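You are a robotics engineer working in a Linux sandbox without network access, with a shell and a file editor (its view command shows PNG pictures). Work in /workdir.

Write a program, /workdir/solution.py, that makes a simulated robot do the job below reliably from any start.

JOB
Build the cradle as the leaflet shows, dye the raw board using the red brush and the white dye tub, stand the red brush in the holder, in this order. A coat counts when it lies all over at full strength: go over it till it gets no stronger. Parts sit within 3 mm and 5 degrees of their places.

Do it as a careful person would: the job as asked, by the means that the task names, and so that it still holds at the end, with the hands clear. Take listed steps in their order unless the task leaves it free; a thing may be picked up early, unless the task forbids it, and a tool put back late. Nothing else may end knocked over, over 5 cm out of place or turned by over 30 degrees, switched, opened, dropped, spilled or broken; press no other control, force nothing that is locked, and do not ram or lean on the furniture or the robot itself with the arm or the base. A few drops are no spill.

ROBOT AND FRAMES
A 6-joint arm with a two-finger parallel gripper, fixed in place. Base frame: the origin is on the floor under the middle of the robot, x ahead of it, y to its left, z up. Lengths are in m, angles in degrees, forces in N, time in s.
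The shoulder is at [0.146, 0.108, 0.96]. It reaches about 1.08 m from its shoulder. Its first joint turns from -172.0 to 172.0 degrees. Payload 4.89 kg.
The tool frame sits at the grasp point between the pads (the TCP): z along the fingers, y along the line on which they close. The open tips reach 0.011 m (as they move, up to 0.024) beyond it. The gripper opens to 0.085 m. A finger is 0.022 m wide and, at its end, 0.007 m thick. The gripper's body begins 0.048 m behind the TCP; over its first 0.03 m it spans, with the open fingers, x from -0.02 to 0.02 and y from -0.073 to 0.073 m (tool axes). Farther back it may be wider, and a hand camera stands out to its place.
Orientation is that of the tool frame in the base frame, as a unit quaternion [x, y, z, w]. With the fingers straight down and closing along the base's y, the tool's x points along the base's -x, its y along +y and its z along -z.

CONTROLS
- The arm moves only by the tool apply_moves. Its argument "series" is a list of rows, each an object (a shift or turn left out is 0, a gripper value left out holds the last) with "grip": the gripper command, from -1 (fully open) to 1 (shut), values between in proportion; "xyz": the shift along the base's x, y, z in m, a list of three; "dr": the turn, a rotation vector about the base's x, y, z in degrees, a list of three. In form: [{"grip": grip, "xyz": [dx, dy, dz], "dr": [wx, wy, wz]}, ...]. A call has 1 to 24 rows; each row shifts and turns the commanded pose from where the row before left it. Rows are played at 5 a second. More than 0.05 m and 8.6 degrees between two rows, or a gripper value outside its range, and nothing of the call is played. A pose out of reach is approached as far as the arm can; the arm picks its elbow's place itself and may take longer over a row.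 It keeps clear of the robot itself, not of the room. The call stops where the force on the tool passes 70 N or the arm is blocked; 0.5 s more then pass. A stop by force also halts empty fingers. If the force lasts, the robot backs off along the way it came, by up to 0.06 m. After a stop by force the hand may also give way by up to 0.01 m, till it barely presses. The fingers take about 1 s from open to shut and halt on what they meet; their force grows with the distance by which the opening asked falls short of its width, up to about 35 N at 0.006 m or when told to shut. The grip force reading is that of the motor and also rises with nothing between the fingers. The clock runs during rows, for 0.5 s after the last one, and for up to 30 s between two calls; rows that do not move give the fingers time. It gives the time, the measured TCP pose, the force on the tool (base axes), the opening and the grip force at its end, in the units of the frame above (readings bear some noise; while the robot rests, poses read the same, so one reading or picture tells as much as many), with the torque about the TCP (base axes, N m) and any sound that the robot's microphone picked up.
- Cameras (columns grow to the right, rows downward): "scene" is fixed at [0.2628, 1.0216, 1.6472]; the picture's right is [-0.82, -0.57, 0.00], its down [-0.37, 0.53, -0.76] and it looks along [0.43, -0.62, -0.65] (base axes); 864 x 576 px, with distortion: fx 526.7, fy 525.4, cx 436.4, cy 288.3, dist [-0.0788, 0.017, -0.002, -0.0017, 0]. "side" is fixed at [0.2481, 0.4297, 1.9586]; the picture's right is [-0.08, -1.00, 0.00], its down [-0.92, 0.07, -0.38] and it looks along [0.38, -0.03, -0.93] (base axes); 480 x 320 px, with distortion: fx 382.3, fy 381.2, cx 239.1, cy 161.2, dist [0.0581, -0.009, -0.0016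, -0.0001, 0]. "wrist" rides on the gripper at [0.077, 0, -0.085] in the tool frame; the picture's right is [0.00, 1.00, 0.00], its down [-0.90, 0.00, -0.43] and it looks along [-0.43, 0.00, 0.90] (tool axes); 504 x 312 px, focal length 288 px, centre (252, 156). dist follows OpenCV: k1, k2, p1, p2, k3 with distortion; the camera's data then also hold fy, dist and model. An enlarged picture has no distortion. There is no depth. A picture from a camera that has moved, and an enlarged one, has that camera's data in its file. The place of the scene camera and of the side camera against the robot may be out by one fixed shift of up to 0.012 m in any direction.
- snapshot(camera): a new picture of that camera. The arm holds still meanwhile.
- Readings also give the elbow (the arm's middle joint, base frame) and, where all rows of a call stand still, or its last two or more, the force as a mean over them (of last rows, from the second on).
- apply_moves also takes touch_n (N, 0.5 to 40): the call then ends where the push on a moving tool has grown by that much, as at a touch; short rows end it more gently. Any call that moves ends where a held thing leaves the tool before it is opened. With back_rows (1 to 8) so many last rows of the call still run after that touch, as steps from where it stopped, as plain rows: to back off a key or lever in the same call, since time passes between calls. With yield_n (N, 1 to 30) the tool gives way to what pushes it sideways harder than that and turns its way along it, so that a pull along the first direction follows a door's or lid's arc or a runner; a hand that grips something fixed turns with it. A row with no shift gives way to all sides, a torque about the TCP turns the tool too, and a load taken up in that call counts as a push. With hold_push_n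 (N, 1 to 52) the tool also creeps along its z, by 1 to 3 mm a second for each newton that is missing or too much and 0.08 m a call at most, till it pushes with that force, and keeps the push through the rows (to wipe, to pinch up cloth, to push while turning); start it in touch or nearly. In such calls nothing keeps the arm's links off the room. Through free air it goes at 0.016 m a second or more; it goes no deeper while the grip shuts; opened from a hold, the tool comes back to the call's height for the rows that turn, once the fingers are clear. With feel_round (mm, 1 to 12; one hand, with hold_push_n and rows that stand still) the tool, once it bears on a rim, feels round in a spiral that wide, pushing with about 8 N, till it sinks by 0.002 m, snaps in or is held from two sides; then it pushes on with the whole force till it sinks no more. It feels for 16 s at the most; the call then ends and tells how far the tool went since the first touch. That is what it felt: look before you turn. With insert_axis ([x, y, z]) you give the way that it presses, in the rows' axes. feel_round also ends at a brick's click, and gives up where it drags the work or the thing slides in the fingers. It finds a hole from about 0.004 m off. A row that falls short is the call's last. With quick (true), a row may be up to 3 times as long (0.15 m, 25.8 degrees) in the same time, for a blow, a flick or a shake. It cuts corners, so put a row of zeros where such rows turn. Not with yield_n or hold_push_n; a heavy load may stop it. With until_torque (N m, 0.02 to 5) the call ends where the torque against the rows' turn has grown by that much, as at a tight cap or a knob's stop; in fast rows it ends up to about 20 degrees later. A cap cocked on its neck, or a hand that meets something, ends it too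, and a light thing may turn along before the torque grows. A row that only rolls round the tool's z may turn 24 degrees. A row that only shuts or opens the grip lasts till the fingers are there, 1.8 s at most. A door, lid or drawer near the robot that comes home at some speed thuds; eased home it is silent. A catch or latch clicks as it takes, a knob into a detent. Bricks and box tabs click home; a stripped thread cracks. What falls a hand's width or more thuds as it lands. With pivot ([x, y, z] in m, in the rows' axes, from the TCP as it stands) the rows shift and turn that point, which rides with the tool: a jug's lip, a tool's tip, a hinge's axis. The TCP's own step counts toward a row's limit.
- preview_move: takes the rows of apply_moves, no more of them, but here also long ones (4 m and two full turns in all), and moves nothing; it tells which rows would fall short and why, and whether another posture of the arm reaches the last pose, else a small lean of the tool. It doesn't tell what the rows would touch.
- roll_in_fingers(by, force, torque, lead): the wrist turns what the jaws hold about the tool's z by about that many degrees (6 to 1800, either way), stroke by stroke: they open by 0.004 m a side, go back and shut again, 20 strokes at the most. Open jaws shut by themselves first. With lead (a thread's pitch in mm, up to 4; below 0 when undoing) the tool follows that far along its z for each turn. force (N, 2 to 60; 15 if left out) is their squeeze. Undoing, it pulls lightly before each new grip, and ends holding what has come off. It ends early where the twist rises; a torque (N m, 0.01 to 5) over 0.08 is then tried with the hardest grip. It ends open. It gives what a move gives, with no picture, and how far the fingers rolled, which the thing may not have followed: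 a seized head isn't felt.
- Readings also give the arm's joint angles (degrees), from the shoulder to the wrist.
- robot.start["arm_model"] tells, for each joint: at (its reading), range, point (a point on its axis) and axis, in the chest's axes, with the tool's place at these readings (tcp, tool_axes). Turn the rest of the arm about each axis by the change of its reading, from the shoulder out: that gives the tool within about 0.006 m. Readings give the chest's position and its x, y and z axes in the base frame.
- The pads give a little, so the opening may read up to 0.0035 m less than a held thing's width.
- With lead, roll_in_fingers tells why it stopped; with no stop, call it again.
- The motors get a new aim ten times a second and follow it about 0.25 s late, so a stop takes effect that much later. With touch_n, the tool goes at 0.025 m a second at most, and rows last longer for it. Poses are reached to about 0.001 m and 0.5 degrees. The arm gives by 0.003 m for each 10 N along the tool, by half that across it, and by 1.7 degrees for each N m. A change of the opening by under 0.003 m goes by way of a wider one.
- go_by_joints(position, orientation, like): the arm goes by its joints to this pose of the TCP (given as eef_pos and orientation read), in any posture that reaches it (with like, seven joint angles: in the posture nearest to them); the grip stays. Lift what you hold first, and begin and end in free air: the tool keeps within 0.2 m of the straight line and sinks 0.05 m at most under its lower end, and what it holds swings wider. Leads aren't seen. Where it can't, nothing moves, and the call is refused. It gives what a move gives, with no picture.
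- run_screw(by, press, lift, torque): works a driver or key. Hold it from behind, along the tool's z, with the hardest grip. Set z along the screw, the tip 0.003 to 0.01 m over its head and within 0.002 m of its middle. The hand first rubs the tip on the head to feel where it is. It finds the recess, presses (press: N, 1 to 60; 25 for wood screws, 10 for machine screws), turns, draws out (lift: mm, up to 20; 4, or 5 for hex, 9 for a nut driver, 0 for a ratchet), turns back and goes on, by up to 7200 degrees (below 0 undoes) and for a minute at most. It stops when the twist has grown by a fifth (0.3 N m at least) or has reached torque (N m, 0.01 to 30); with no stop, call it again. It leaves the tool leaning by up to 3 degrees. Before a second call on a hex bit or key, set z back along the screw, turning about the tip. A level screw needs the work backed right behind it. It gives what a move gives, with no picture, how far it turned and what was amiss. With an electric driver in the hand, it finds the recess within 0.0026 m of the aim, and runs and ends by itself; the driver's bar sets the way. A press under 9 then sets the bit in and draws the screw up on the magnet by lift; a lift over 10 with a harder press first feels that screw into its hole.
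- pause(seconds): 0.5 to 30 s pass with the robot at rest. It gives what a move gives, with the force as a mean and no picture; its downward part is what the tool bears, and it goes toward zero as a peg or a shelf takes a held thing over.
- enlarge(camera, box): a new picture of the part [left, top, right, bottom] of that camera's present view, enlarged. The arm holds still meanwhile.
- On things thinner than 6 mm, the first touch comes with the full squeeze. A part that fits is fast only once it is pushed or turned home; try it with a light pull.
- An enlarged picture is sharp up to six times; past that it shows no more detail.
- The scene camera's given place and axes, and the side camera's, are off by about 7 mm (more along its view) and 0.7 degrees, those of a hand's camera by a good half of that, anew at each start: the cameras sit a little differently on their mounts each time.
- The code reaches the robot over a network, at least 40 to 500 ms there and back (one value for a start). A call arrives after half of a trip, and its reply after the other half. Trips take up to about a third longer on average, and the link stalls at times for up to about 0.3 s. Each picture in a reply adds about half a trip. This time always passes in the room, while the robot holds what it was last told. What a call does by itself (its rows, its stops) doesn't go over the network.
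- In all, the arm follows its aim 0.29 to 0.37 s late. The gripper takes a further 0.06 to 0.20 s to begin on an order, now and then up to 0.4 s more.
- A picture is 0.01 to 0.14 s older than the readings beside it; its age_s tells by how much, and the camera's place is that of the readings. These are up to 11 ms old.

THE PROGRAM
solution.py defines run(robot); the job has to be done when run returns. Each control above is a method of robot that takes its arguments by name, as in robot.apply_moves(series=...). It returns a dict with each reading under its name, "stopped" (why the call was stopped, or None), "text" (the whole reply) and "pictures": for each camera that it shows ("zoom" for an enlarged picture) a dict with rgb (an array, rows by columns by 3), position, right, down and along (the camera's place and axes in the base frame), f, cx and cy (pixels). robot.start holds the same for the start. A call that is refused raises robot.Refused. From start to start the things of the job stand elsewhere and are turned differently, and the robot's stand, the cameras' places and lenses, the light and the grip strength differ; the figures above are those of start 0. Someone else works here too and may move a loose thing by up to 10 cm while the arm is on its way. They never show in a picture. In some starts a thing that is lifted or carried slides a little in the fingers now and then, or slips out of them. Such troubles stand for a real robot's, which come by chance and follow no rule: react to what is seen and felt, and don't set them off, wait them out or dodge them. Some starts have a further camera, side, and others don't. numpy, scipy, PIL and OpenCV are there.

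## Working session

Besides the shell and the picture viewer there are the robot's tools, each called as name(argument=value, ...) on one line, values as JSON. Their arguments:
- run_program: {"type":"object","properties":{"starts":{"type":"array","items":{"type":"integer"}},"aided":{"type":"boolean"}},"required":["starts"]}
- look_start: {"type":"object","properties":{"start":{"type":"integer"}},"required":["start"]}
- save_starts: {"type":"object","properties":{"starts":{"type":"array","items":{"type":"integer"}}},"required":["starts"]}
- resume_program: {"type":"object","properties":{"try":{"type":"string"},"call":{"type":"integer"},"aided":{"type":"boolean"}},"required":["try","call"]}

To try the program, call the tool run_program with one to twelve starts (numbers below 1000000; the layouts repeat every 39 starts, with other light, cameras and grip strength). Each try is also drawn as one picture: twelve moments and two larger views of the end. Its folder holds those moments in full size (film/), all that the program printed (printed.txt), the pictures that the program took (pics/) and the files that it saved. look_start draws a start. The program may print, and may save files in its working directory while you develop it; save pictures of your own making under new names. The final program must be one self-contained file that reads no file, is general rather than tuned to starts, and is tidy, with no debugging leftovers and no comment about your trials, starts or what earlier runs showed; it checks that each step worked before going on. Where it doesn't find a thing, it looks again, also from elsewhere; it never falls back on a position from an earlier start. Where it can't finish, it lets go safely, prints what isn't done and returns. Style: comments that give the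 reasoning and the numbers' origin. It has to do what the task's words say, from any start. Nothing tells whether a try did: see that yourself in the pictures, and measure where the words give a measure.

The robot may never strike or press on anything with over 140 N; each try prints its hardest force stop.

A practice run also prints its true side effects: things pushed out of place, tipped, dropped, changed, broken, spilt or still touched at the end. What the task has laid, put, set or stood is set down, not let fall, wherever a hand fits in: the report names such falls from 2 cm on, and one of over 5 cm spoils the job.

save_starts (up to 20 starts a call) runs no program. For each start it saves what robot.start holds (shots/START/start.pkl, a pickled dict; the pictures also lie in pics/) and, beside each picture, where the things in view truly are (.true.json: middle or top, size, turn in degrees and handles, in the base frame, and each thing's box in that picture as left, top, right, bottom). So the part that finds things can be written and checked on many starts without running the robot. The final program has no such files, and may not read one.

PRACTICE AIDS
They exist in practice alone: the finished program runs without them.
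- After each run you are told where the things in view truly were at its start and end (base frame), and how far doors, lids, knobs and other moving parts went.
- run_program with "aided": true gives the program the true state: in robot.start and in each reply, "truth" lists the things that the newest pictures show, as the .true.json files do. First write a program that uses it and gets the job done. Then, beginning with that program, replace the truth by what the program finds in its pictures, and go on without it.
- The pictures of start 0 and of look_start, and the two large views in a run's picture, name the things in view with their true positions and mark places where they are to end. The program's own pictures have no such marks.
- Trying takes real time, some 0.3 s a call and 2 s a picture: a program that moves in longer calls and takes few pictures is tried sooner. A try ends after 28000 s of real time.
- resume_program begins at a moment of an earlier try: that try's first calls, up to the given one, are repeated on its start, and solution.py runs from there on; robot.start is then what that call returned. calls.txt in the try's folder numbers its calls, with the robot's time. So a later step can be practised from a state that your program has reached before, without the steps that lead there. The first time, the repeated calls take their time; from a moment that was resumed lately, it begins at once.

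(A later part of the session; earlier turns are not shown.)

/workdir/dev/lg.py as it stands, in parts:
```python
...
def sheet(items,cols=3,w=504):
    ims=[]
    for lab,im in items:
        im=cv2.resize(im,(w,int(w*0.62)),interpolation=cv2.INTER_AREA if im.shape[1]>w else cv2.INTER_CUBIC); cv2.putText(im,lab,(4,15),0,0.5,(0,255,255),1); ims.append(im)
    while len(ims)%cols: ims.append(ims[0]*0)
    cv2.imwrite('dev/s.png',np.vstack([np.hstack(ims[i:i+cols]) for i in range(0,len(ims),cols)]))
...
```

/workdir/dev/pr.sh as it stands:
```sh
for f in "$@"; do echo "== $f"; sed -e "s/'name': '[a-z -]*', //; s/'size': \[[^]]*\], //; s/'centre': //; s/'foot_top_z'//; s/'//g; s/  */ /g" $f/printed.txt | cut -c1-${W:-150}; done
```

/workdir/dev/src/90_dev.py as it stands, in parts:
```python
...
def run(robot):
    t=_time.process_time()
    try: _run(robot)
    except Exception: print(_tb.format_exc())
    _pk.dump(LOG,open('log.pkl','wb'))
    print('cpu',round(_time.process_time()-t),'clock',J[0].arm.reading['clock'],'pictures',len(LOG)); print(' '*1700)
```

```bash
cd /workdir && W=140 dev/pr.sh runs/019_start1 | grep -v 'locate.*q0.[6-9]' | cut -c1-140; ls runs/019_start1/.link | tail -3; ls runs/019_start1/pics | wc -l
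```

```text
== runs/019_start1
survey [0.7555 0.1908 0.7994] 89.96 cam [ 0.9 -2. -0.6] [ 0.36 -0.02 -0.02] front 0.195 
 leaflet [366.9 59.2 0. ] -88.4 
 holder [-305. -22.8 0. ] 0.1 
 red brush [-299. -22.8 86.5] 90.1 err [ 0. 0.8 -0.1] 
 white dye tub [-214.6 -21. 0. ] 73.4 err [-0.7 1.2 -0.6] 
 board [ -1.1 145. 0. ] 89.5 err [ 0.5 0.8 -0.3] yaw -0.5 
 bearer [312.6 153.3 0. ] -93.3 err [ 0.4 0.5 -0.6] yaw -0.3 
 bearer [293.9 96.7 0. ] -87.9 err [ 0. 0.8 -0.6] yaw 0.1 
 nail bar [-259.8 151.6 0. ] 91.0 err [ 0.7 1.1 -0.6] yaw 0.0 
 nail bar [-226.2 82.5 0. ] 97.1 err [ 0.8 0.7 -0.6] yaw 0.1
take bearer t=37.0 cost 0.5 roll 0 w 0.024 at [-2. 0. 28.] z [-0.01 -0.17 -0.98]
 hold #10 q0.96 moved [-0.6 0.7 0.2] [0. 0.4 0. ] bearer err [ 0.7 1.3 -0.8] yaw -0.4
 hold #11 q0.97 moved [ 1.6 -1.5 0.2] [-0. -0.1 -0.1] bearer err [ 0.7 1. -0.2] yaw 0.3
 pressed left 0.4 off [ 0.6 -0.2] F [-3.2 0.5 5.5]
take bearer t=119.8 cost 4.5 roll 5 w 0.024 at [-2. 0. 33.] z [ 0.01 -0.17 -0.98]
 hold #15 q0.88 moved [ 0.6 0.9 -0.1] [-0. -0.4 -0.2] bearer err [ 1.1 0. -1.4] yaw -0.4 tilt 5/4
 hold #16 q0.85 moved [-0.4 -1.6 0.9] [-0.1 0.7 0.1] bearer err [ 0.7 -0.7 0. ] yaw 0.3 tilt 1/1
 pressed left 0.4 off [-0.2 -1.1] F [-0.4 0.7 1.9]
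take nail bar t=193.9 cost 3.0 roll 0 w 0.030 at [-19. 0. 26.] z [-0.01 0.77 -0.64]
 hold #20 q0.94 moved [-0.1 -0.3 0.4] [ 0.1 0. -0. ] nail bar err [ 0.3 1.8 -0.5] yaw 0.2
 hold #21 q0.95 moved [0. 1.2 0. ] [-0. -0.1 -0. ] nail bar err [ 0.8 1.1 -0.2] yaw -0.3
 pressed left 0.4 off [-0.3 0.1] F [0.3 0.2 6.6]
take nail bar t=265.5 cost 1.2 roll 0 w 0.030 at [15. 0. 29.] z [ 0.06 -0.5 -0.87]
 hold #25 q0.93 moved [-0.5 -0.7 -1.1] [-0. 0.6 0.1] nail bar err [ 0.3 1.2 -1.5] yaw 0.1
 hold #26 q0.95 moved [0.2 1.7 0.8] [ 0. -0. -0.1] nail bar err [ 1. 0.9 -0.6] yaw -0.2
 pressed left -0.2 off [-0.1 -0.4] F [ 0. -0.5 1.8]
take board t=323.0 cost 1.5 roll 0 w 0.056 at [-10. 0. 25.] z [ 0.01 0.71 -0.71]
 hold #30 q0.69 moved [-1.3 -0.4 0.8] [-0.1 -0. 0. ] board err [ 0.1 -0.3 -0.1] yaw 0.4
 hold #31 q0.67 moved [-0.3 -0.2 -0.1] [ 0. 0.1 -0.1] board err [ 0.4 -1.2 -0.1] yaw -0.3
 pressed left 0.8 off [0.2 0. ] F [-0.5 -0.4 1.5]
take red brush t=398.7 cost 0.3 roll 0 w 0.012 at [48. 4. 6.] z [ 0.87 -0.02 -0.5 ]
 hold #38 q0.81 moved [ 0.6 -0.7 -1. ] [-0. -0.1 0.4] red brush err [ 1.1 1.3 -1.3]
 hold #40 q0.86 moved [0.2 0. 0. ] [ 0. 0.1 -0.3] red brush err [ 1.1 0.5 -0.7] tilt 1/1
Setback: the white dye tub is not where it was
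 hold #41 q0.88 moved [-0.1 -0.3 -0.1] [ 0. -0.1 0. ] red brush err [ 1.2 0.3 -0.7]
 pressed left -0.4 off [-0.2 -0. ] F [-0.6 -0.3 3.8]
 locate #44 q0.51 red brush err [ 0.7 -1.4 -1.8] tilt 3/3
find_again white dye tub [ 0.777 -0.024 0.799] # 45
 found q0.88 [ 0.777 -0.024 0.799] white dye tub err [ 0.1 1.1 -0.6]
Setback: the red brush is not where it was
find_again red brush [ 0.778 -0.106 0.885] # 51
 found q0.53 [ 0.778 -0.116 0.885] red brush err [ 0.5 0.6 -1.6] tilt 3/3
take red brush t=581.6 cost 0.3 roll 0 w 0.012 at [48. -4. 6.] z [ 0.87 -0.02 -0.5 ]
Setback: the red brush is not where it was
find_again red brush [ 0.778 -0.116 0.885] # 58
 found q0.56 [ 0.777 -0.117 0.885] red brush err [ 0.2 0.1 -1.4] tilt 3/3
take red brush t=629.4 cost 0.3 roll 0 w 0.012 at [48. -4. 6.] z [ 0.87 -0.03 -0.5 ]
 hold #66 q0.85 moved [1.3 0.1 0.4] [ 0. -0. 0.1] red brush err [ 1.2 0.4 -0.9] tilt 3/3
 hold #68 q0.85 moved [-0. 0.3 0.1] [ 0. 0. -0.1] red brush err [ 0.7 1.2 -0.4]
Setback: the white dye tub is not where it was
 hold #69 q0.86 moved [-0.1 0.1 0.1] [ 0. -0. -0.] red brush err [ 0.6 0.4 -0.6]
 pressed left 0.1 off [-0.4 0.2] F [-0.2 0.8 7.7]
find_again white dye tub [ 0.777 -0.024 0.799] # 73
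 found q0.89 [ 0.777 -0.024 0.799] white dye tub err [ 0.3 1. -0.6]
take red brush t=770.5 cost 0.3 roll 0 w 0.012 at [48. -4. 6.] z [ 0.87 -0.03 -0.5 ]
Setback: the red brush is not where it was
find_again red brush [ 0.778 -0.117 0.885] # 80
 found q0.61 [ 0.778 -0.116 0.882] red brush err [ 1.1 2.2 -5.1] tilt 0/2
take red brush t=816.9 cost 0.3 roll 0 w 0.012 at [48. -4. 6.] z [ 0.87 -0.06 -0.49]
 hold #88 q0.88 moved [ 1.5 -0.1 0.6] [-0. 0. 0.3] red brush err [ 1.5 0.9 -0.6] tilt 2/2
 hold #90 q0.86 moved [ 0.2 -0.1 -0. ] [ 0. -0.1 0.1] red brush err [ 0.9 0.5 -0.3]
Setback: the white dye tub is not where it was
 hold #91 q0.85 moved [-0.3 0.4 -0.2] [ 0. 0. -0.2] red brush err [ 1.3 0.5 -0.3]
 pressed left -0.4 off [-0.5 0. ] F [1.1 0.1 4.3]
find_again white dye tub [ 0.777 -0.024 0.799] # 95
 found q0.89 [ 0.777 -0.024 0.799] white dye tub err [ 0.1 1. -0.6]
take red brush t=952.9 cost 0.3 roll 0 w 0.012 at [48. -4. 6.] z [ 0.87 -0.03 -0.49]
 hold #103 q0.89 moved [0.8 0.2 0.6] [ 0. -0.1 -0.1] red brush err [ 1.1 0.3 -0.7]
 hold #105 q0.86 moved [ 0.8 0.2 -0. ] [-0. 0.1 -0.1] red brush err [ 0.4 0.6 -0.9]
Setback: the white dye tub is not where it was
 hold #106 q0.88 moved [-0.1 0. 0.2] [0. 0.1 0.1] red brush err [ 1.2 1.2 -0.6]
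 pressed left 0.0 off [-0.2 0.6] F [-0.7 0.8 4.4]
Setback: the red brush is not where it was
find_again red brush [ 0.778 -0.12 0.886] # 110
 found q0.46 [ 0.778 -0.113 0.885] red brush err [ 0.7 0.5 -1.4] tilt 3/3
find_again white dye tub [ 0.777 -0.024 0.799] # 113
 found q0.89 [ 0.777 -0.024 0.799] white dye tub err [ 0.1 1. -0.6]
take red brush t=1113.9 cost 0.3 roll 0 w 0.012 at [48. 4. 6.] z [ 0.87 -0.03 -0.5 ]
 hold #121 q0.88 moved [ 1.2 -0.4 -1.2] [ 0. -0.1 0.2] red brush err [ 1.5 0.7 -0.2] tilt 3/3
 hold #123 q0.86 moved [ 0.3 -0.1 0.6] [ 0. 0. -0.] red brush err [ 1.1 0.8 -0.7] tilt 0/1
Setback: the white dye tub is not where it was
 hold #124 q0.85 moved [-0.1 0.1 -0.4] [ 0. -0. -0.2] red brush err [ 1. 0.3 -1. ]
 pressed left -0.1 off [-0.3 -0.2] F [ 0.1 -0.1 5.4]
 locate #127 q0.59 red brush err [ 1.2 0. -1.2] tilt 1/2
find_again white dye tub [ 0.777 -0.024 0.799] # 128
 found q0.91 [ 0.777 -0.024 0.799] white dye tub err [ 0. 0.9 -0.6]
take red brush t=1257.5 cost 0.3 roll 0 w 0.012 at [48. 4. 6.] z [ 0.87 -0.03 -0.5 ]
Setback: the red brush is not where it was
find_again red brush [ 0.778 -0.105 0.885] # 135
 found q0.50 [ 0.778 -0.117 0.885] red brush err [ 0.8 0. -2.6] tilt 2/2
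take red brush t=1304.5 cost 0.3 roll 0 w 0.012 at [48. -4. 6.] z [ 0.87 -0.03 -0.5 ]
Setback: the red brush is not where it was
find_again red brush [ 0.778 -0.117 0.885] # 142
 found q0.43 [ 0.778 -0.117 0.885] red brush err [ 1. 0.4 -2.6] tilt 2/2
take red brush t=1351.3 cost 0.3 roll 0 w 0.012 at [48. -4. 6.] z [ 0.87 -0.03 -0.49]
Setback: the red brush is not where it was
find_again red brush [ 0.778 -0.116 0.885] # 149
 found q0.44 [ 0.778 -0.117 0.885] red brush err [ 1. 0.2 -2.5] tilt 2/2
take red brush t=1398.8 cost 0.3 roll 0 w 0.012 at [48. -4. 6.] z [ 0.87 -0.03 -0.5 ]
Setback: the red brush is not where it was
find_again red brush [ 0.778 -0.117 0.885] # 156
 found q0.56 [ 0.778 -0.105 0.884] red brush err [ 0.7 -0.1 -2.6] tilt 3/2
take red brush t=1446.4 cost 0.3 roll 0 w 0.012 at [48. 4. 6.] z [ 0.87 -0.04 -0.49]
 hold #164 q0.86 moved [ 1.4 -0.1 -0.8] [ 0. -0. 0.] red brush err [ 1.2 0.4 -0.3] tilt 2/2
 hold #166 q0.84 moved [-0. 0.3 -0.2] [ 0. 0. -0.3] red brush err [ 1.2 0.5 -1. ] tilt 1/1
Setback: the white dye tub is not where it was
 hold #167 q0.86 moved [-0.1 -0.1 0.2] [ 0. -0. 0.] red brush err [ 1. 0.7 -1.1]
 pressed left -0.1 off [ 0. -0.] F [0. 1.9 5. ]
Setback: the red brush is not where it was
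find_again red brush [ 0.779 -0.109 0.886] # 171
 found q0.65 [ 0.778 -0.113 0.885] red brush err [ 0.9 0.3 -1.4] tilt 3/3
find_again white dye tub [ 0.777 -0.024 0.799] # 174
 found q0.89 [ 0.777 -0.024 0.799] white dye tub err [ 0.1 1. -0.6]
take red brush t=1621.5 cost 0.3 roll 0 w 0.012 at [48. 4. 6.] z [ 0.87 -0.02 -0.5 ]
 hold #182 q0.87 moved [ 1.7 -0.6 -0.6] [ 0. -0. 0.2] red brush err [ 1.5 0.5 -1.1] tilt 3/3
 hold #184 q0.86 moved [ 0.1 0.1 -0.2] [ 0. 0. -0.2] red brush err [ 0.8 0.9 -0.3] tilt 0/1
Setback: the white dye tub is not where it was
 hold #185 q0.87 moved [ 0.2 -0. 0.3] [ 0. 0. -0.1] red brush err [ 1. 0.8 -0.3] tilt 0/1
 pressed left 0.3 off [-0.4 -0.2] F [ 1. -0.2 5.4]
Setback: the red brush is not where it was
find_again red brush [ 0.778 -0.109 0.886] # 189
 found q0.45 [ 0.778 -0.117 0.885] red brush err [ 0.7 0.4 -1.6] tilt 3/3
find_again white dye tub [ 0.777 -0.024 0.799] # 192
 found q0.89 [ 0.777 -0.024 0.799] white dye tub err [ 0.2 1.1 -0.6]
take red brush t=1795.6 cost 0.3 roll 0 w 0.012 at [48. -4. 6.] z [ 0.87 -0.04 -0.49]
Setback: the red brush is not where it was
find_again red brush [ 0.778 -0.116 0.885] # 199
 found q0.47 [ 0.777 -0.105 0.884] red brush err [ 0.5 0.4 -1.6] tilt 3/3
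take red brush t=1843.5 cost 0.3 roll 0 w 0.012 at [48. 4. 6.] z [ 0.87 -0.03 -0.49]
Setback: the red brush is not where it was
find_again red brush [ 0.778 -0.104 0.884] # 206
 found q0.41 [ 0.778 -0.104 0.884] red brush err [ 0.7 0.8 -1.6] tilt 3/3
take red brush t=1890.9 cost 0.3 roll 0 w 0.012 at [48. 4. 6.] z [ 0.87 -0.05 -0.49]
Setback: the red brush is not where it was
find_again red brush [ 0.778 -0.104 0.884] # 213
 found q0.58 [ 0.778 -0.105 0.884] red brush err [ 0.6 0.4 -1.6] tilt 3/3
take red brush t=1938.4 cost 0.3 roll 0 w 0.012 at [48. 4. 6.] z [ 0.87 -0.03 -0.49]
Setback: the red brush is not where it was
find_again red brush [ 0.778 -0.104 0.884] # 220
 found q0.56 [ 0.778 -0.105 0.884] red brush err [ 0.5 0.4 -1.9] tilt 3/3
take red brush t=1986.7 cost 0.3 roll 0 w 0.012 at [48. 4. 6.] z [ 0.87 -0.03 -0.5 ]
call999
pid
up
458
```

```bash
cd /workdir && W=140 dev/pr.sh runs/019_start5 runs/019_start8 | cut -c1-140; ls runs/019_start5/pics | wc -l;  ls runs/019_start8/pics | wc -l
```

```text
== runs/019_start5
survey [0.8567 0.1399 0.8002] 89.95 cam [-1.3 5. -1. ] [ 0.2 0.26 -0.13] front 0.205 
 leaflet [357.1 50.9 0. ] -89.9 
 holder [-305.5 -24. 0. ] 179.1 
 red brush [-311.5 -24. 86.5] -90.9 err [ 2.5 -0.6 0.7] 
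 white dye tub [-210.9 -13.9 0. ] -157.9 err [ 4.5 -1.9 0.2] 
 board [ -4.1 132.1 0. ] 83.2 err [ 1.6 -0. 0.5] yaw 0.2 
 bearer [321.7 156.7 0. ] -95.5 err [ 1.3 -0.2 0.2] yaw -0.5 
 bearer [356. 96.3 0. ] -85.9 err [ 1.8 -0. 0.2] yaw 0.1 
 nail bar [-406.1 43.1 0. ] 160.0 err [ 1.2 -0.2 0.2] yaw 0.0 
 nail bar [-219.8 123.9 0. ] -92.0 err [ 1.6 -0.7 0.2] yaw -0.0
take bearer t=40.7 cost 1.0 roll 0 w 0.024 at [-6. 0. 29.] z [-0.04 -0.42 -0.91]
 locate #8 q0.93 bearer err [ 1.4 -0.4 0.2] yaw -0.4
 locate #9 q0.83 bearer err [ 0.5 -0.7 0.2] yaw -0.3
 locate #9 q0.76 bearer err [ 1.1 -0.4 0.2] yaw -0.5
 hold #10 q0.72 moved [-0.8 0.9 0. ] [ 0. -0. -0.1] bearer err [1. 0.8 1.1] yaw -0.4
 hold #11 q0.74 moved [ 0.2 -2.2 0.6] [-0. 0. 0.1] bearer err [ 1.5 -0.7 0.4] yaw -0.1
 pressed left 1.0 off [-0.3 -0.2] F [-2.1 -1.6 5.9]
 locate #12 q0.81 bearer err [1.8 0.8 0.2] yaw -0.2
take bearer t=151.2 cost 3.0 roll 0 w 0.024 at [-18. 0. 28.] z [ 0.01 -0.17 -0.98]
 locate #13 q0.93 bearer err [ 1.6 -0. 0.2] yaw 0.1
 locate #14 q0.83 bearer err [0.9 0.6 0.2] yaw 0.1
 locate #14 q0.79 bearer err [1.3 0.2 0.2] yaw 0.0
 hold #15 q0.86 moved [-0.5 0.7 0.6] [ 0.1 -0. -0.1] bearer err [1. 0.6 1.4] yaw -0.1
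 hold #16 q0.90 moved [ 0.1 -2.1 -0. ] [-0.1 0.4 -0. ] bearer err [ 1.1 -0. 1. ] yaw -0.0
 pressed left 0.6 off [-0. -1.1] F [0.5 2.2 4. ]
 locate #17 q0.94 bearer err [1.9 0.9 0.2] yaw -0.0
Setback: found no way to take the nail bar
find_again nail bar [ 0.813 -0.266 0.8 ] # 18
 found q0.89 [ 0.813 -0.266 0.8 ] nail bar err [1.2 0.4 0.2] yaw 0.2
Setback: found no way to take the nail bar
find_again nail bar [ 0.813 -0.266 0.8 ] # 21
 found q0.90 [ 0.813 -0.266 0.8 ] nail bar err [1.2 0.5 0.2] yaw 0.1
Setback: found no way to take the nail bar
find_again nail bar [ 0.813 -0.266 0.8 ] # 24
 found q0.91 [ 0.813 -0.265 0.8 ] nail bar err [1. 0.6 0.2] yaw 0.1
Setback: found no way to take the nail bar
find_again nail bar [ 0.813 -0.265 0.8 ] # 27
 found q0.87 [ 0.813 -0.265 0.8 ] nail bar err [1. 0.5 0.2] yaw 0.1
Setback: found no way to take the nail bar
find_again nail bar [ 0.813 -0.265 0.8 ] # 30
 found q0.88 [ 0.813 -0.266 0.8 ] nail bar err [1.1 0.4 0.2] yaw 0.2
Setback: found no way to take the nail bar
find_again nail bar [ 0.813 -0.266 0.8 ] # 33
 found q0.89 [ 0.813 -0.266 0.8 ] nail bar err [1.1 0.4 0.2] yaw 0.1
Setback: found no way to take the nail bar
find_again nail bar [ 0.813 -0.266 0.8 ] # 36
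 found q0.90 [ 0.813 -0.265 0.8 ] nail bar err [1.2 0.6 0.2] yaw 0.1
Setback: found no way to take the nail bar
find_again nail bar [ 0.813 -0.265 0.8 ] # 39
 found q0.90 [ 0.813 -0.266 0.8 ] nail bar err [1.1 0.3 0.2] yaw 0.2
Setback: found no way to take the nail bar
== runs/019_start8
survey [0.8053 0.1406 0.7996] 89.93 cam [ 0.4 2. -3.2] [-0.14 -0.06 0.51] front 0.205 
 leaflet [361.3 37.5 0. ] -89.7 
 holder [-305. -23.6 0. ] 179.9 
 red brush [-311. -23.6 86.5] -90.1 err [0.5 0.6 0.1] 
 white dye tub [-206. -32.1 0. ] -45.1 err [ 2.1 -0.4 -0.4] 
 board [-15.8 135.2 0. ] 92.9 err [-0. 1. -0.1] yaw -0.1 
 bearer [242.5 158.3 0. ] -92.3 err [ 0.3 0.2 -0.4] yaw -0.3 
 bearer [341. 96.1 0. ] -95.3 err [ 0.6 0.7 -0.4] yaw -0.3 
 nail bar [-239.1 123. 0. ] 106.7 err [-0. 0.6 -0.4] yaw -0.3 
 nail bar [-397.8 110.5 0. ] 95.7 err [ 0.2 1. -0.4] yaw -0.3
take bearer t=38.6 cost 0.6 roll 0 w 0.024 at [-4. 0. 29.] z [-0.02 -0.26 -0.97]
 locate #8 q0.90 bearer err [ 0.8 0.8 -0.4] yaw -0.3
 locate #9 q0.85 bearer err [ 0.9 0.4 -0.4] yaw -0.3
 locate #9 q0.88 bearer err [ 0.8 0.7 -0.4] yaw -0.3
 hold #10 q0.67 moved [-1.3 0.6 -0.6] [0. 0.7 0.2] bearer err [ 0.8 1.8 -1.1] yaw -0.2
Setback: it slipped out of the fingers
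find_again bearer [0.711 0.305 0.858] # 11
 found q0.90 [0.715 0.36 0.8 ] bearer err [ 0.4 1. -0.4] yaw -0.4
take bearer t=115.3 cost 0.6 roll 0 w 0.024 at [-4. 0. 29.] z [-0.01 -0.26 -0.97]
 locate #14 q0.93 bearer err [ 0.5 0.4 -0.4] yaw -0.4
 locate #15 q0.81 bearer err [ 0.6 -0.1 -0.4] yaw -0.3
 locate #15 q0.88 bearer err [ 0.6 0.4 -0.4] yaw -0.3
 hold #16 q0.76 moved [-1.5 0.3 0.7] [ 0. -0.1 -0. ] bearer err [0.6 2.4 0.1] yaw -0.4
Setback: it slipped out of the fingers
find_again bearer [0.596 0.387 0.832] # 17
Setback: did not find the bearer again
find_again bearer [0.703 0.347 0.856] # 36
Setback: did not find the bearer again
find_again bearer [0.899 0.219 0.952] # 61
Setback: did not find the bearer again
find_again bearer [0.722 0.378 0.857] # 83
Setback: did not find the bearer again
find_again bearer [0.914 0.181 0.936] # 108
Setback: did not find the bearer again
find_again bearer [0.914 0.181 0.936] # 121
Setback: did not find the bearer again
find_again bearer [0.704 0.347 0.855] # 140
Setback: did not find the bearer again
find_again bearer [0.899 0.217 0.948] # 165
90
360
```

```bash
cd /workdir && W=130 dev/pr.sh runs/019_start4 runs/019_start7 | grep -v 'locate.*q0.[6-9]' | grep -v '^ [a-z]* *[a-z]* *[a-z]* \[' | grep -v 'hold.*q0.[6-9]'; ls runs/019_start8/pics | head -4
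```

```text
== runs/019_start4
survey [0.9057 0.1899 0.7998] 89.98 cam [-0.2 1. -6. ] [0.3 0. 0.51] front 0.205 
take bearer t=35.0 cost 1.0 roll 0 w 0.024 at [ 6. 0. 29.] z [ 0.02 0.42 -0.91]
 pressed left 0.6 off [-0.3 0.5] F [-0.3 -3.1 3.1]
take bearer t=114.8 cost 4.2 roll 5 w 0.024 at [16. 0. 32.] z [-0. 0. -1.]
 pressed left 0.2 off [0.1 0.7] F [1.3 1. 4.3]
take nail bar t=182.1 cost 2.9 roll 0 w 0.030 at [-18. 0. 27.] z [ 0.57 0.42 -0.71]
Setback: it slipped out of the fingers
find_again nail bar [0.798 0.001 0.836] # 21
 found q0.89 [ 0.781 -0.047 0.8 ] nail bar err [ 0.9 -0.2 -0.2] yaw 0.4
take nail bar t=237.1 cost 2.9 roll 0 w 0.030 at [-18. 0. 27.] z [ 0.54 0.46 -0.71]
 pressed left 1.3 off [-0.4 -0.5] F [-0.8 0.2 5.7]
take nail bar t=307.1 cost 0.5 roll 0 w 0.030 at [-0. 0. 26.] z [ 0. -0. -1.]
 pressed left -0.1 off [ 0.2 -0.1] F [ 0.1 -0.3 2.8]
take board t=371.7 cost 1.9 roll 0 w 0.056 at [42. 0. 22.] z [ 0. -0. -1.]
 pressed left 0.1 off [-0.5 0.1] F [1.2 1.2 6.3]
take red brush t=444.1 cost 0.0 roll 0 w 0.012 at [50. -2. 6.] z [ 0.44 0.01 -0.9 ]
 paint F [0.0, 1.6, 4.6, 1.6, 0.3, 2.7, 2.9, 3.5, 0.9, 1.7, 3.2, 3.6, 3.0, 3.0, 0.9, -0.7]
 paint F [-0.2, 0.2, 2.1, 3.3, 2.2, 4.1, 3.6, 1.2, 3.0, 0.3, 4.2, 3.2, 3.7, 3.0, 3.6, -0.5]
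 coat #51 [41, 49, 50, 48, 50, 46, 41, 36, 45, 45, 45, 46, 45, 42, 41, 38]
 paint F [0.0, 1.6, 3.2, 0.8, 3.1, 3.9, 3.4, 2.9, 0.3, 3.0, 2.1, 3.6, 4.1, 3.0, 1.9, -0.4]
 paint F [-0.2, 1.4, 3.1, 1.9, 1.1, 2.9, 3.6, 1.4, 2.7, 3.0, 2.8, 2.7, 0.9, 3.2, 2.8, 0.7]
 coat #58 [41, 49, 51, 48, 50, 46, 41, 35, 45, 46, 45, 46, 46, 42, 41, 39]
 paint F [-0.6, 0.2, 2.5, 3.2, 2.9, 2.6, 3.3, 2.0, 2.1, 3.0, 1.7, 2.7, 2.5, 2.6, 3.4, -0.8]
 coat #62 [41, 49, 50, 48, 50, 46, 41, 35, 44, 46, 44, 46, 45, 42, 41, 38]
 paint F [0.5, 0.0, 2.5, 1.7, 4.1, 3.6, 2.7, 2.6, 0.4, 2.3, 3.0, 3.3, 3.4, 2.1, 1.2, -0.2]
 paint F [-0.8, -0.2, 2.6, 3.0, 0.3, 2.6, 0.9, 3.6, 2.4, 2.9, 1.2, 3.0, 2.9, 3.6, 2.4, -0.1]
 coat #67 [42, 50, 51, 48, 51, 47, 42, 35, 46, 46, 45, 47, 46, 42, 42, 38]
 pressed left -2.5 off [0.6 0.3] F [1.2 1.7 3.2]
Setback: the bearer is not where it was
find_again bearer [0.947 0.19 0.809] # 74
Setback: did not find the bearer again
find_again bearer [0.947 0.19 0.809] # 87
Setback: did not find the bearer again
find_again bearer [0.786 0.16 0.914] # 103
Setback: did not find the bearer again
find_again bearer [0.786 0.16 0.914] # 116
Setback: did not find the bearer again
find_again bearer [0.786 0.16 0.914] # 129
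== runs/019_start7
survey [0.9047 0.1908 0.8003] 89.93 cam [-2. -2.4 0.4] [ 0.14 0.09 -0.41] front 0.205 
take bearer t=40.6 cost 0.8 roll 0 w 0.024 at [-5. 0. 29.] z [-0.01 -0.34 -0.94]
 pressed left 0.2 off [-0.1 -1.3] F [-3. -0.9 3.5]
take bearer t=140.5 cost 0.6 roll 0 w 0.024 at [ 4. 0. 29.] z [-0. 0.26 -0.97]
 pressed left -0.2 off [0.3 1.1] F [-1.3 -1.4 2.2]
take nail bar t=214.5 cost 3.3 roll 0 w 0.030 at [-16. 0. 28.] z [-0.04 0.57 -0.82]
 pressed left -0.2 off [-0.3 0.3] F [ 1.1 -1.2 2.4]
take nail bar t=284.9 cost 0.5 roll 0 w 0.030 at [-0. 0. 26.] z [-0. -0. -1.]
 pressed left -0.5 off [-0. -0.1] F [-1.7 -1. 5.2]
take board t=354.9 cost 1.5 roll 0 w 0.056 at [-10. 0. 25.] z [-0.05 0.71 -0.71]
 pressed left -0.1 off [-0.2 0.2] F [0.7 0.8 2.7]
take red brush t=440.7 cost 0.0 roll 0 w 0.012 at [50. -2. 6.] z [ 0.43 0.01 -0.9 ]
 paint F [0.2, 0.7, 4.7, 3.2, 3.4, 3.0, 3.2, 2.6, 2.5, 3.8, 2.7, 3.8, 3.3, 3.2, 3.1, -0.5]
 paint F [-1.0, -0.8, 1.4, 2.6, 3.0, 1.6, 3.3, 2.2, 3.1, 2.0, 2.2, 0.6, 1.5, 2.2, 3.4, 0.6]
 coat #45 [41, 44, 45, 44, 46, 44, 42, 40, 42, 47, 49, 54, 53, 37, 49, 43]
 paint F [-0.6, -0.9, 1.8, 3.1, 3.4, 1.8, 3.0, 3.3, 2.8, 3.6, 3.3, 3.0, 1.2, 2.4, 2.9, 0.2]
 paint F [-0.8, 1.6, 4.4, 2.7, 3.0, 1.2, 4.2, 1.7, 2.8, 1.9, 3.0, 2.7, 3.1, 3.1, 3.3, -0.7]
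 coat #52 [42, 45, 45, 44, 46, 44, 42, 41, 42, 48, 50, 54, 54, 37, 50, 42]
 paint F [-0.2, -0.1, 1.7, 3.1, 1.5, 1.4, 2.6, 2.4, 2.8, 2.8, 3.1, 3.0, 2.6, 3.3, 2.7, 0.2]
 coat #56 [42, 44, 45, 43, 46, 44, 42, 41, 43, 48, 50, 54, 53, 37, 50, 43]
 paint F [-0.2, 0.5, 3.3, 3.3, 3.7, 1.8, 1.9, 3.2, 2.5, 4.1, 3.7, 2.7, 2.4, 3.8, 2.5, -0.5]
 paint F [0.2, 0.6, 2.8, 2.8, 3.1, 0.2, 2.6, 0.8, 3.4, 2.5, 3.4, 2.5, 3.1, 3.3, 3.3, -0.6]
 coat #61 [42, 44, 45, 44, 46, 44, 42, 40, 42, 48, 50, 54, 53, 37, 49, 42]
 pressed left -0.1 off [-0.6 0.4] F [0.8 0.4 4. ]
Setback: the bearer is not where it was
find_again bearer [0.947 0.191 0.809] # 68
Setback: did not find the bearer again
find_again bearer [0.947 0.191 0.809] # 81
Setback: did not find the bearer again
find_again bearer [0.947 0.191 0.809] # 94
Setback: did not find the bearer again
find_again bearer [0.947 0.191 0.809] # 107
Setback: did not find the bearer again
find_again bearer [0.947 0.191 0.809] # 120
000_scene.json
000_scene.png
000_side.json
000_side.png
```

```bash
cd /workdir && W=130 dev/pr.sh runs/019_start6 runs/019_start2 runs/019_start3 | grep -v 'locate.*q0.[6-9]' | grep -v '^ [a-z]* *[a-z]* *[a-z]* \[' | grep -v 'hold.*q0.[6-9]' | grep -v paint | cut -c1-120 | head -150
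```

```text
== runs/019_start6
survey [0.7553 0.1385 0.8001] 89.94 cam [ 2.4 4.1 -0.3] [ 0.13 0.2 -0.28] front 0.185 
take bearer t=39.1 cost 0.7 roll 0 w 0.024 at [-5. 0. 29.] z [ 0.01 -0.34 -0.94]
 pressed left 2.3 off [0. 0.2] F [ 0.2 1.6 11.4]
take bearer t=128.2 cost 5.9 roll 5 w 0.024 at [17. 0. 33.] z [ 0. 0.09 -1. ]
 pressed left -0.0 off [-0.6 2.1] F [1. 1.3 3.7]
take nail bar t=199.1 cost 4.1 roll 0 w 0.030 at [-0. 0. 26.] z [-0. 0. -1.]
 pressed left -0.2 off [0.7 0.3] F [ 1.5 -1.5 4.2]
take nail bar t=275.3 cost 3.6 roll 0 w 0.030 at [-19. 0. 26.] z [ 0. 0.77 -0.64]
 pressed left -0.2 off [-0.1 -0.2] F [-1.2 1.4 6. ]
take nail bar t=348.1 cost 0.6 roll 0 w 0.030 at [ 4. 0. 28.] z [-0.03 -0.26 -0.97]
 pressed left 0.3 off [ 0.5 -0.4] F [-1.3 0.9 4.8]
take board t=425.3 cost 1.9 roll 0 w 0.056 at [35. 0. 25.] z [ 0.05 0.5 -0.87]
 pressed left -0.0 off [0.6 0.2] F [ 1.9 -1.3 2.7]
take red brush t=503.0 cost 0.3 roll 0 w 0.012 at [48. -4. 6.] z [ 0.87 -0.02 -0.49]
Setback: the white dye tub is not where it was
 pressed left -0.9 off [-0.2 0.5] F [-0.3 -0.1 5.4]
Setback: the red brush is not where it was
find_again red brush [ 0.778 -0.172 0.886] # 50
 found q0.45 [ 0.776 -0.165 0.885] red brush err [-0.1 -1.7 -0.9] tilt 3/3
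find_again white dye tub [ 0.79 -0.272 0.8 ] # 53
 found q0.83 [ 0.789 -0.272 0.8 ] white dye tub err [ 0.4 -1.4 0.1]
take red brush t=683.6 cost 0.3 roll 0 w 0.012 at [48. 4. 6.] z [ 0.87 -0.04 -0.49]
Setback: the white dye tub is not where it was
 pressed left -1.3 off [-0.2 0.1] F [ 0.5 -1.3 4.3]
find_again white dye tub [ 0.789 -0.272 0.8 ] # 68
 found q0.90 [ 0.789 -0.272 0.8 ] white dye tub err [ 0.4 -1.2 0.1]
take red brush t=839.3 cost 0.3 roll 0 w 0.012 at [48. 4. 6.] z [ 0.87 -0.07 -0.49]
Setback: the white dye tub is not where it was
 pressed left -0.8 off [-0.2 -0.7] F [0.5 0.6 6.3]
 locate #82 q0.53 red brush err [ 0.6 -1.2 1.5] tilt 1/3
find_again white dye tub [ 0.79 -0.272 0.8 ] # 83
 found q0.83 [ 0.789 -0.272 0.8 ] white dye tub err [ 0.5 -1.2 0.1]
take red brush t=995.7 cost 0.3 roll 0 w 0.012 at [48. 4. 6.] z [ 0.87 -0.02 -0.49]
 locate #90 q0.56 red brush err [10. -2.7 -0.8] tilt 3/3
Setback: the red brush lies otherwise than was planned for
Setback: the red brush is not where it was
find_again red brush [ 0.786 -0.166 0.885] # 94
 found q0.54 [ 0.776 -0.167 0.883] red brush err [-0.2 -3.7 -3.4] tilt 0/3
take red brush t=1075.7 cost 0.3 roll 0 w 0.012 at [48. 4. 6.] z [ 0.87 -0.04 -0.49]
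 locate #101 q0.59 red brush err [ 9.7 -2.9 -0.9] tilt 2/3
Setback: the red brush lies otherwise than was planned for
Setback: the red brush is not where it was
find_again red brush [ 0.785 -0.166 0.885] # 105
 found q0.56 [ 0.776 -0.178 0.883] red brush err [ 0. -3.4 -3.4] tilt 0/3
take red brush t=1155.6 cost 0.3 roll 0 w 0.012 at [48. -4. 6.] z [ 0.87 -0.04 -0.49]
Setback: the red brush lies otherwise than was planned for
Setback: the red brush is not where it was
find_again red brush [ 0.786 -0.177 0.885] # 116
 found q0.43 [ 0.776 -0.164 0.886] red brush err [ 0.2 -1.2 -0.8] tilt 3/3
take red brush t=1235.2 cost 0.3 roll 0 w 0.012 at [48. 4. 6.] z [ 0.87 -0.03 -0.49]
Setback: the red brush lies otherwise than was planned for
Setback: the red brush is not where it was
find_again red brush [ 0.785 -0.165 0.885] # 127
 found q0.53 [ 0.775 -0.177 0.885] red brush err [-0. -1.8 -1.2] tilt 2/3
take red brush t=1314.2 cost 0.3 roll 0 w 0.012 at [48. -4. 6.] z [ 0.87 -0.05 -0.5 ]
Setback: the white dye tub is not where it was
 pressed left -0.5 off [ 1.3 -0.1] F [-0.3 -0.5 4.5]
find_again white dye tub [ 0.789 -0.272 0.8 ] # 142
 found q0.89 [ 0.789 -0.272 0.8 ] white dye tub err [ 0.5 -1.4 0.1]
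take red brush t=1465.8 cost 0.3 roll 0 w 0.012 at [48. -4. 6.] z [ 0.87 -0.05 -0.49]
Setback: the white dye tub is not where it was
 pressed left -0.8 off [ 0.1 -0.4] F [-0.3 0.6 4.3]
Setback: the red brush is not where it was
find_again red brush [ 0.778 -0.173 0.886] # 157
 found q0.48 [ 0.776 -0.168 0.885] red brush err [ 0.1 -1.2 -1.1] tilt 3/3
find_again white dye tub [ 0.789 -0.272 0.8 ] # 160
 found q0.88 [ 0.789 -0.272 0.8 ] white dye tub err [ 0.3 -1.4 0.1]
take red brush t=1647.4 cost 0.3 roll 0 w 0.012 at [48. -4. 6.] z [ 0.87 -0.05 -0.49]
Setback: the white dye tub is not where it was
 pressed left -0.7 off [ 1.5 -0. ] F [-0.3 -0.6 3.3]
find_again white dye tub [ 0.79 -0.272 0.8 ] # 175
 found q0.85 [ 0.789 -0.272 0.8 ] white dye tub err [ 0.3 -1.5 0.1]
take red brush t=1800.0 cost 0.3 roll 0 w 0.012 at [48. -4. 6.] z [ 0.87 -0.04 -0.49]
Setback: the white dye tub is not where it was
 pressed left -0.6 off [ 1.1 -0.2] F [-1.2 -0.2 3.4]
find_again white dye tub [ 0.789 -0.272 0.8 ] # 190
 found q0.86 [ 0.789 -0.272 0.8 ] white dye tub err [ 0.4 -1.4 0.1]
take red brush t=1944.7 cost 0.3 roll 0 w 0.012 at [48. -4. 6.] z [ 0.87 -0.04 -0.49]
Setback: the white dye tub is not where it was
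 pressed left -1.1 off [ 0.4 -0.4] F [-1.1 0.2 2.7]
 locate #204 q0.51 red brush err [-0.2 -2.6 1.1] tilt 3/3
find_again white dye tub [ 0.79 -0.272 0.8 ] # 205
 found q0.89 [ 0.789 -0.272 0.8 ] white dye tub err [ 0.5 -1.3 0.1]
 locate #210 q0.54 red brush err [-0.4 -3. 2.5] tilt 3/3
take red brush t=2094.5 cost 0.3 roll 0 w 0.012 at [48. -4. 6.] z [ 0.88 -0.07 -0.47]
Setback: the red brush is not where it was
find_again red brush [ 0.776 -0.17 0.888] # 212
 found q0.47 [ 0.778 -0.156 0.884] red brush err [ 0.4 -1.3 -1.2] tilt 3/3
take red brush t=2145.4 cost 0.3 roll 0 w 0.012 at [48. 4. 6.] z [ 0.87 -0.06 -0.49]
== runs/019_start2
survey [0.8557 0.2405 0.8011] 89.91 cam [-0.3 3.2 12.6] [ 0.17 0.22 -0.29] front 0.205 
take bearer t=39.1 cost 1.0 roll 0 w 0.024 at [-16. 0. 27.] z [ 0. -0. -1.]
 pressed left 1.1 off [-0.1 -1.5] F [-0.2 -0.4 3.1]
take bearer t=134.5 cost 1.5 roll 0 w 0.024 at [-16. 0. 27.] z [ 0. -0. -1.]
 pressed left 0.6 off [ 0.2 -1.2] F [-1.4 1.5 4.1]
take nail bar t=200.0 cost 3.0 roll 0 w 0.030 at [-18. 0. 27.] z [-0.21 -0.67 -0.71]
 pressed left -0.4 off [-0.7 0.1] F [-4.1 -0.5 4.8]
take nail bar t=255.0 cost 0.5 roll 0 w 0.030 at [-1. 0. 27.] z [-0.08 -0.03 -1. ]
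 pressed left 0.6 off [-0.4 0. ] F [ 1.6 -1.2 4.6]
take board t=326.0 cost 2.0 roll 0 w 0.056 at [-24. 0. 25.] z [-0.02 0.71 -0.71]
 hold #30 q0.58 moved [-0.1 -0.8 0.2] [-0.1 -0. 0.1] board err [0.5 0.8 0.8] yaw -0.3
 hold #31 q0.58 moved [-0.6 0.1 -3.2] [ 0.1 1.5 -0.1] board err [ 0.9 -0. 0.6] yaw -0.1 tilt 2/2
 pressed left 0.1 off [-0.1 -0.3] F [0.8 1.2 4.1]
take red brush t=412.1 cost 0.0 roll 0 w 0.012 at [50. -2. 6.] z [ 0.43 0. -0.9 ]
 coat #45 [41, 42, 44, 43, 44, 43, 41, 36, 41, 44, 46, 50, 50, 47, 47, 36]
 coat #52 [40, 43, 44, 43, 45, 43, 41, 38, 41, 46, 47, 51, 51, 47, 47, 38]
 coat #56 [40, 43, 45, 43, 45, 43, 41, 37, 41, 45, 47, 51, 50, 47, 47, 37]
 coat #61 [40, 41, 44, 42, 44, 42, 41, 36, 41, 44, 47, 50, 50, 47, 47, 36]
 pressed left 0.8 off [-0.3 -0.2] F [ 0.8 -0.3 3.4]
take board t=991.7 cost 1.4 roll 0 w 0.056 at [-43. 0. 13.] z [-0. 0.17 -0.98]
 pressed left -0.3 off [0.5 0. ] F [1. 0.1 3.2]
take red brush t=1058.9 cost 0.0 roll 0 w 0.012 at [50. -2. 6.] z [ 0.43 0.01 -0.9 ]
 coat #83 [40, 42, 44, 42, 45, 42, 41, 37, 41, 44, 47, 50, 50, 47, 47, 37]
 pressed left 0.1 off [-0.3 -0.3] F [ 0.2 -0.2 3. ]
 locate #87 q0.52 red brush err [1.7 1.3 1.2] tilt 2/3
Done: cradle built, board dyed, brush in its holder.
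cpu 67 clock 1315.1 pictures 90
 
== runs/019_start3
survey [0.7561 0.2394 0.8004] 89.97 cam [-0.7 -2.2 -7.1] [ 0.37 -0.14 0.04] front 0.2 
take bearer t=38.3 cost 0.5 roll 0 w 0.024 at [-0. 0. 27.] z [-0. -0. -1.]
 pressed left -0.0 off [-0. 0.8] F [-0.3 -0.3 5.2]
take bearer t=131.1 cost 0.5 roll 0 w 0.024 at [-0. 0. 27.] z [-0. -0. -1.]
 pressed left -0.2 off [-0.2 0.7] F [-0.8 -0.2 4.5]
take nail bar t=203.7 cost 2.8 roll 0 w 0.030 at [-19. 0. 26.] z [ 0.08 0.76 -0.64]
 pressed left 0.5 off [ 0.1 -0.1] F [-4. -1.4 4.7]
take nail bar t=277.8 cost 0.5 roll 0 w 0.030 at [-0. 0. 26.] z [-0. -0. -1.]
 pressed left -0.4 off [-0.4 0.3] F [-0.4 0.3 2.8]
take board t=346.2 cost 2.3 roll 0 w 0.056 at [-43. 0. 23.] z [ 0. 0.09 -1. ]
 pressed left -1.2 off [-0.2 -0.5] F [ 0.4 -1.4 3.4]
take red brush t=424.7 cost 0.0 roll 0 w 0.012 at [50. -2. 6.] z [ 0.43 -0.01 -0.9 ]
 coat #45 [44, 49, 51, 49, 51, 49, 47, 43, 44, 48, 49, 52, 52, 49, 49, 43]
 coat #52 [43, 49, 50, 49, 51, 48, 46, 42, 44, 48, 49, 52, 52, 49, 48, 42]
 coat #56 [43, 49, 50, 49, 51, 48, 46, 42, 44, 48, 49, 52, 52, 49, 49, 43]
 coat #61 [44, 49, 51, 49, 51, 48, 46, 42, 45, 48, 49, 53, 53, 49, 49, 43]
 pressed left -0.2 off [0.3 0.6] F [ 0. -0.3 4.3]
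Done: cradle built, board dyed, brush in its holder.
cpu 61 clock 1046.8 pictures 68
 
```

```bash
cd /workdir && ls runs/019_start8/pics | sed -n '5,50p' | tr '\n' ' '; cat runs/019_start8/pics/$(ls runs/019_start8/pics | grep json | sed -n 12p); cat > dev/pc.py <<'E'
# sheet from the pics folder: pc.py COLS W RUN idx.. RUN idx..
import sys,glob,cv2; sys.path.insert(0,'dev'); import lg
def files(run): return sorted(glob.glob(f'runs/{run}/pics/*_wrist.png'))[1:]
if __name__=='__main__':
    it=[]
    for a in sys.argv[3:]:
        if 'start' in a: run=a; F=files(a); continue
        it.append((f'{run[4:]} {a}',cv2.imread(F[int(a)])))
    lg.sheet(it,int(sys.argv[1]),int(sys.argv[2]))
E
python3 dev/pc.py 3 504 019_start8 1 10 12 16 17 18 19 21 22 019_start1 39 40 019_start4 73
```

```text
000_wrist.json 000_wrist.png 002_wrist.json 002_wrist.png 005_wrist.json 005_wrist.png 007_wrist.json 007_wrist.png 010_wrist.json 010_wrist.png 012_wrist.json 012_wrist.png 015_wrist.json 015_wrist.png 017_wrist.json 017_wrist.png 020_wrist.json 020_wrist.png 024_wrist.json 024_wrist.png 027_wrist.json 027_wrist.png 040_wrist.json 040_wrist.png 051_wrist.json 051_wrist.png 053_wrist.json 053_wrist.png 056_wrist.json 056_wrist.png 062_wrist.json 062_wrist.png 064_wrist.json 064_wrist.png 075_wrist.json 075_wrist.png 083_wrist.json 083_wrist.png 086_wrist.json 086_wrist.png 088_wrist.json 088_wrist.png 091_wrist.json 091_wrist.png 093_wrist.json 093_wrist.png {"position": [0.7098, 0.4849, 1.0767], "right": [0.9959, -0.0908, -0.0055], "down": [-0.0905, -0.9946, 0.0509], "along": [-0.0101, -0.0501, -0.9987], "f": 287.8, "cx": 252.0, "cy": 156.0, "age_s": 0.039}
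```

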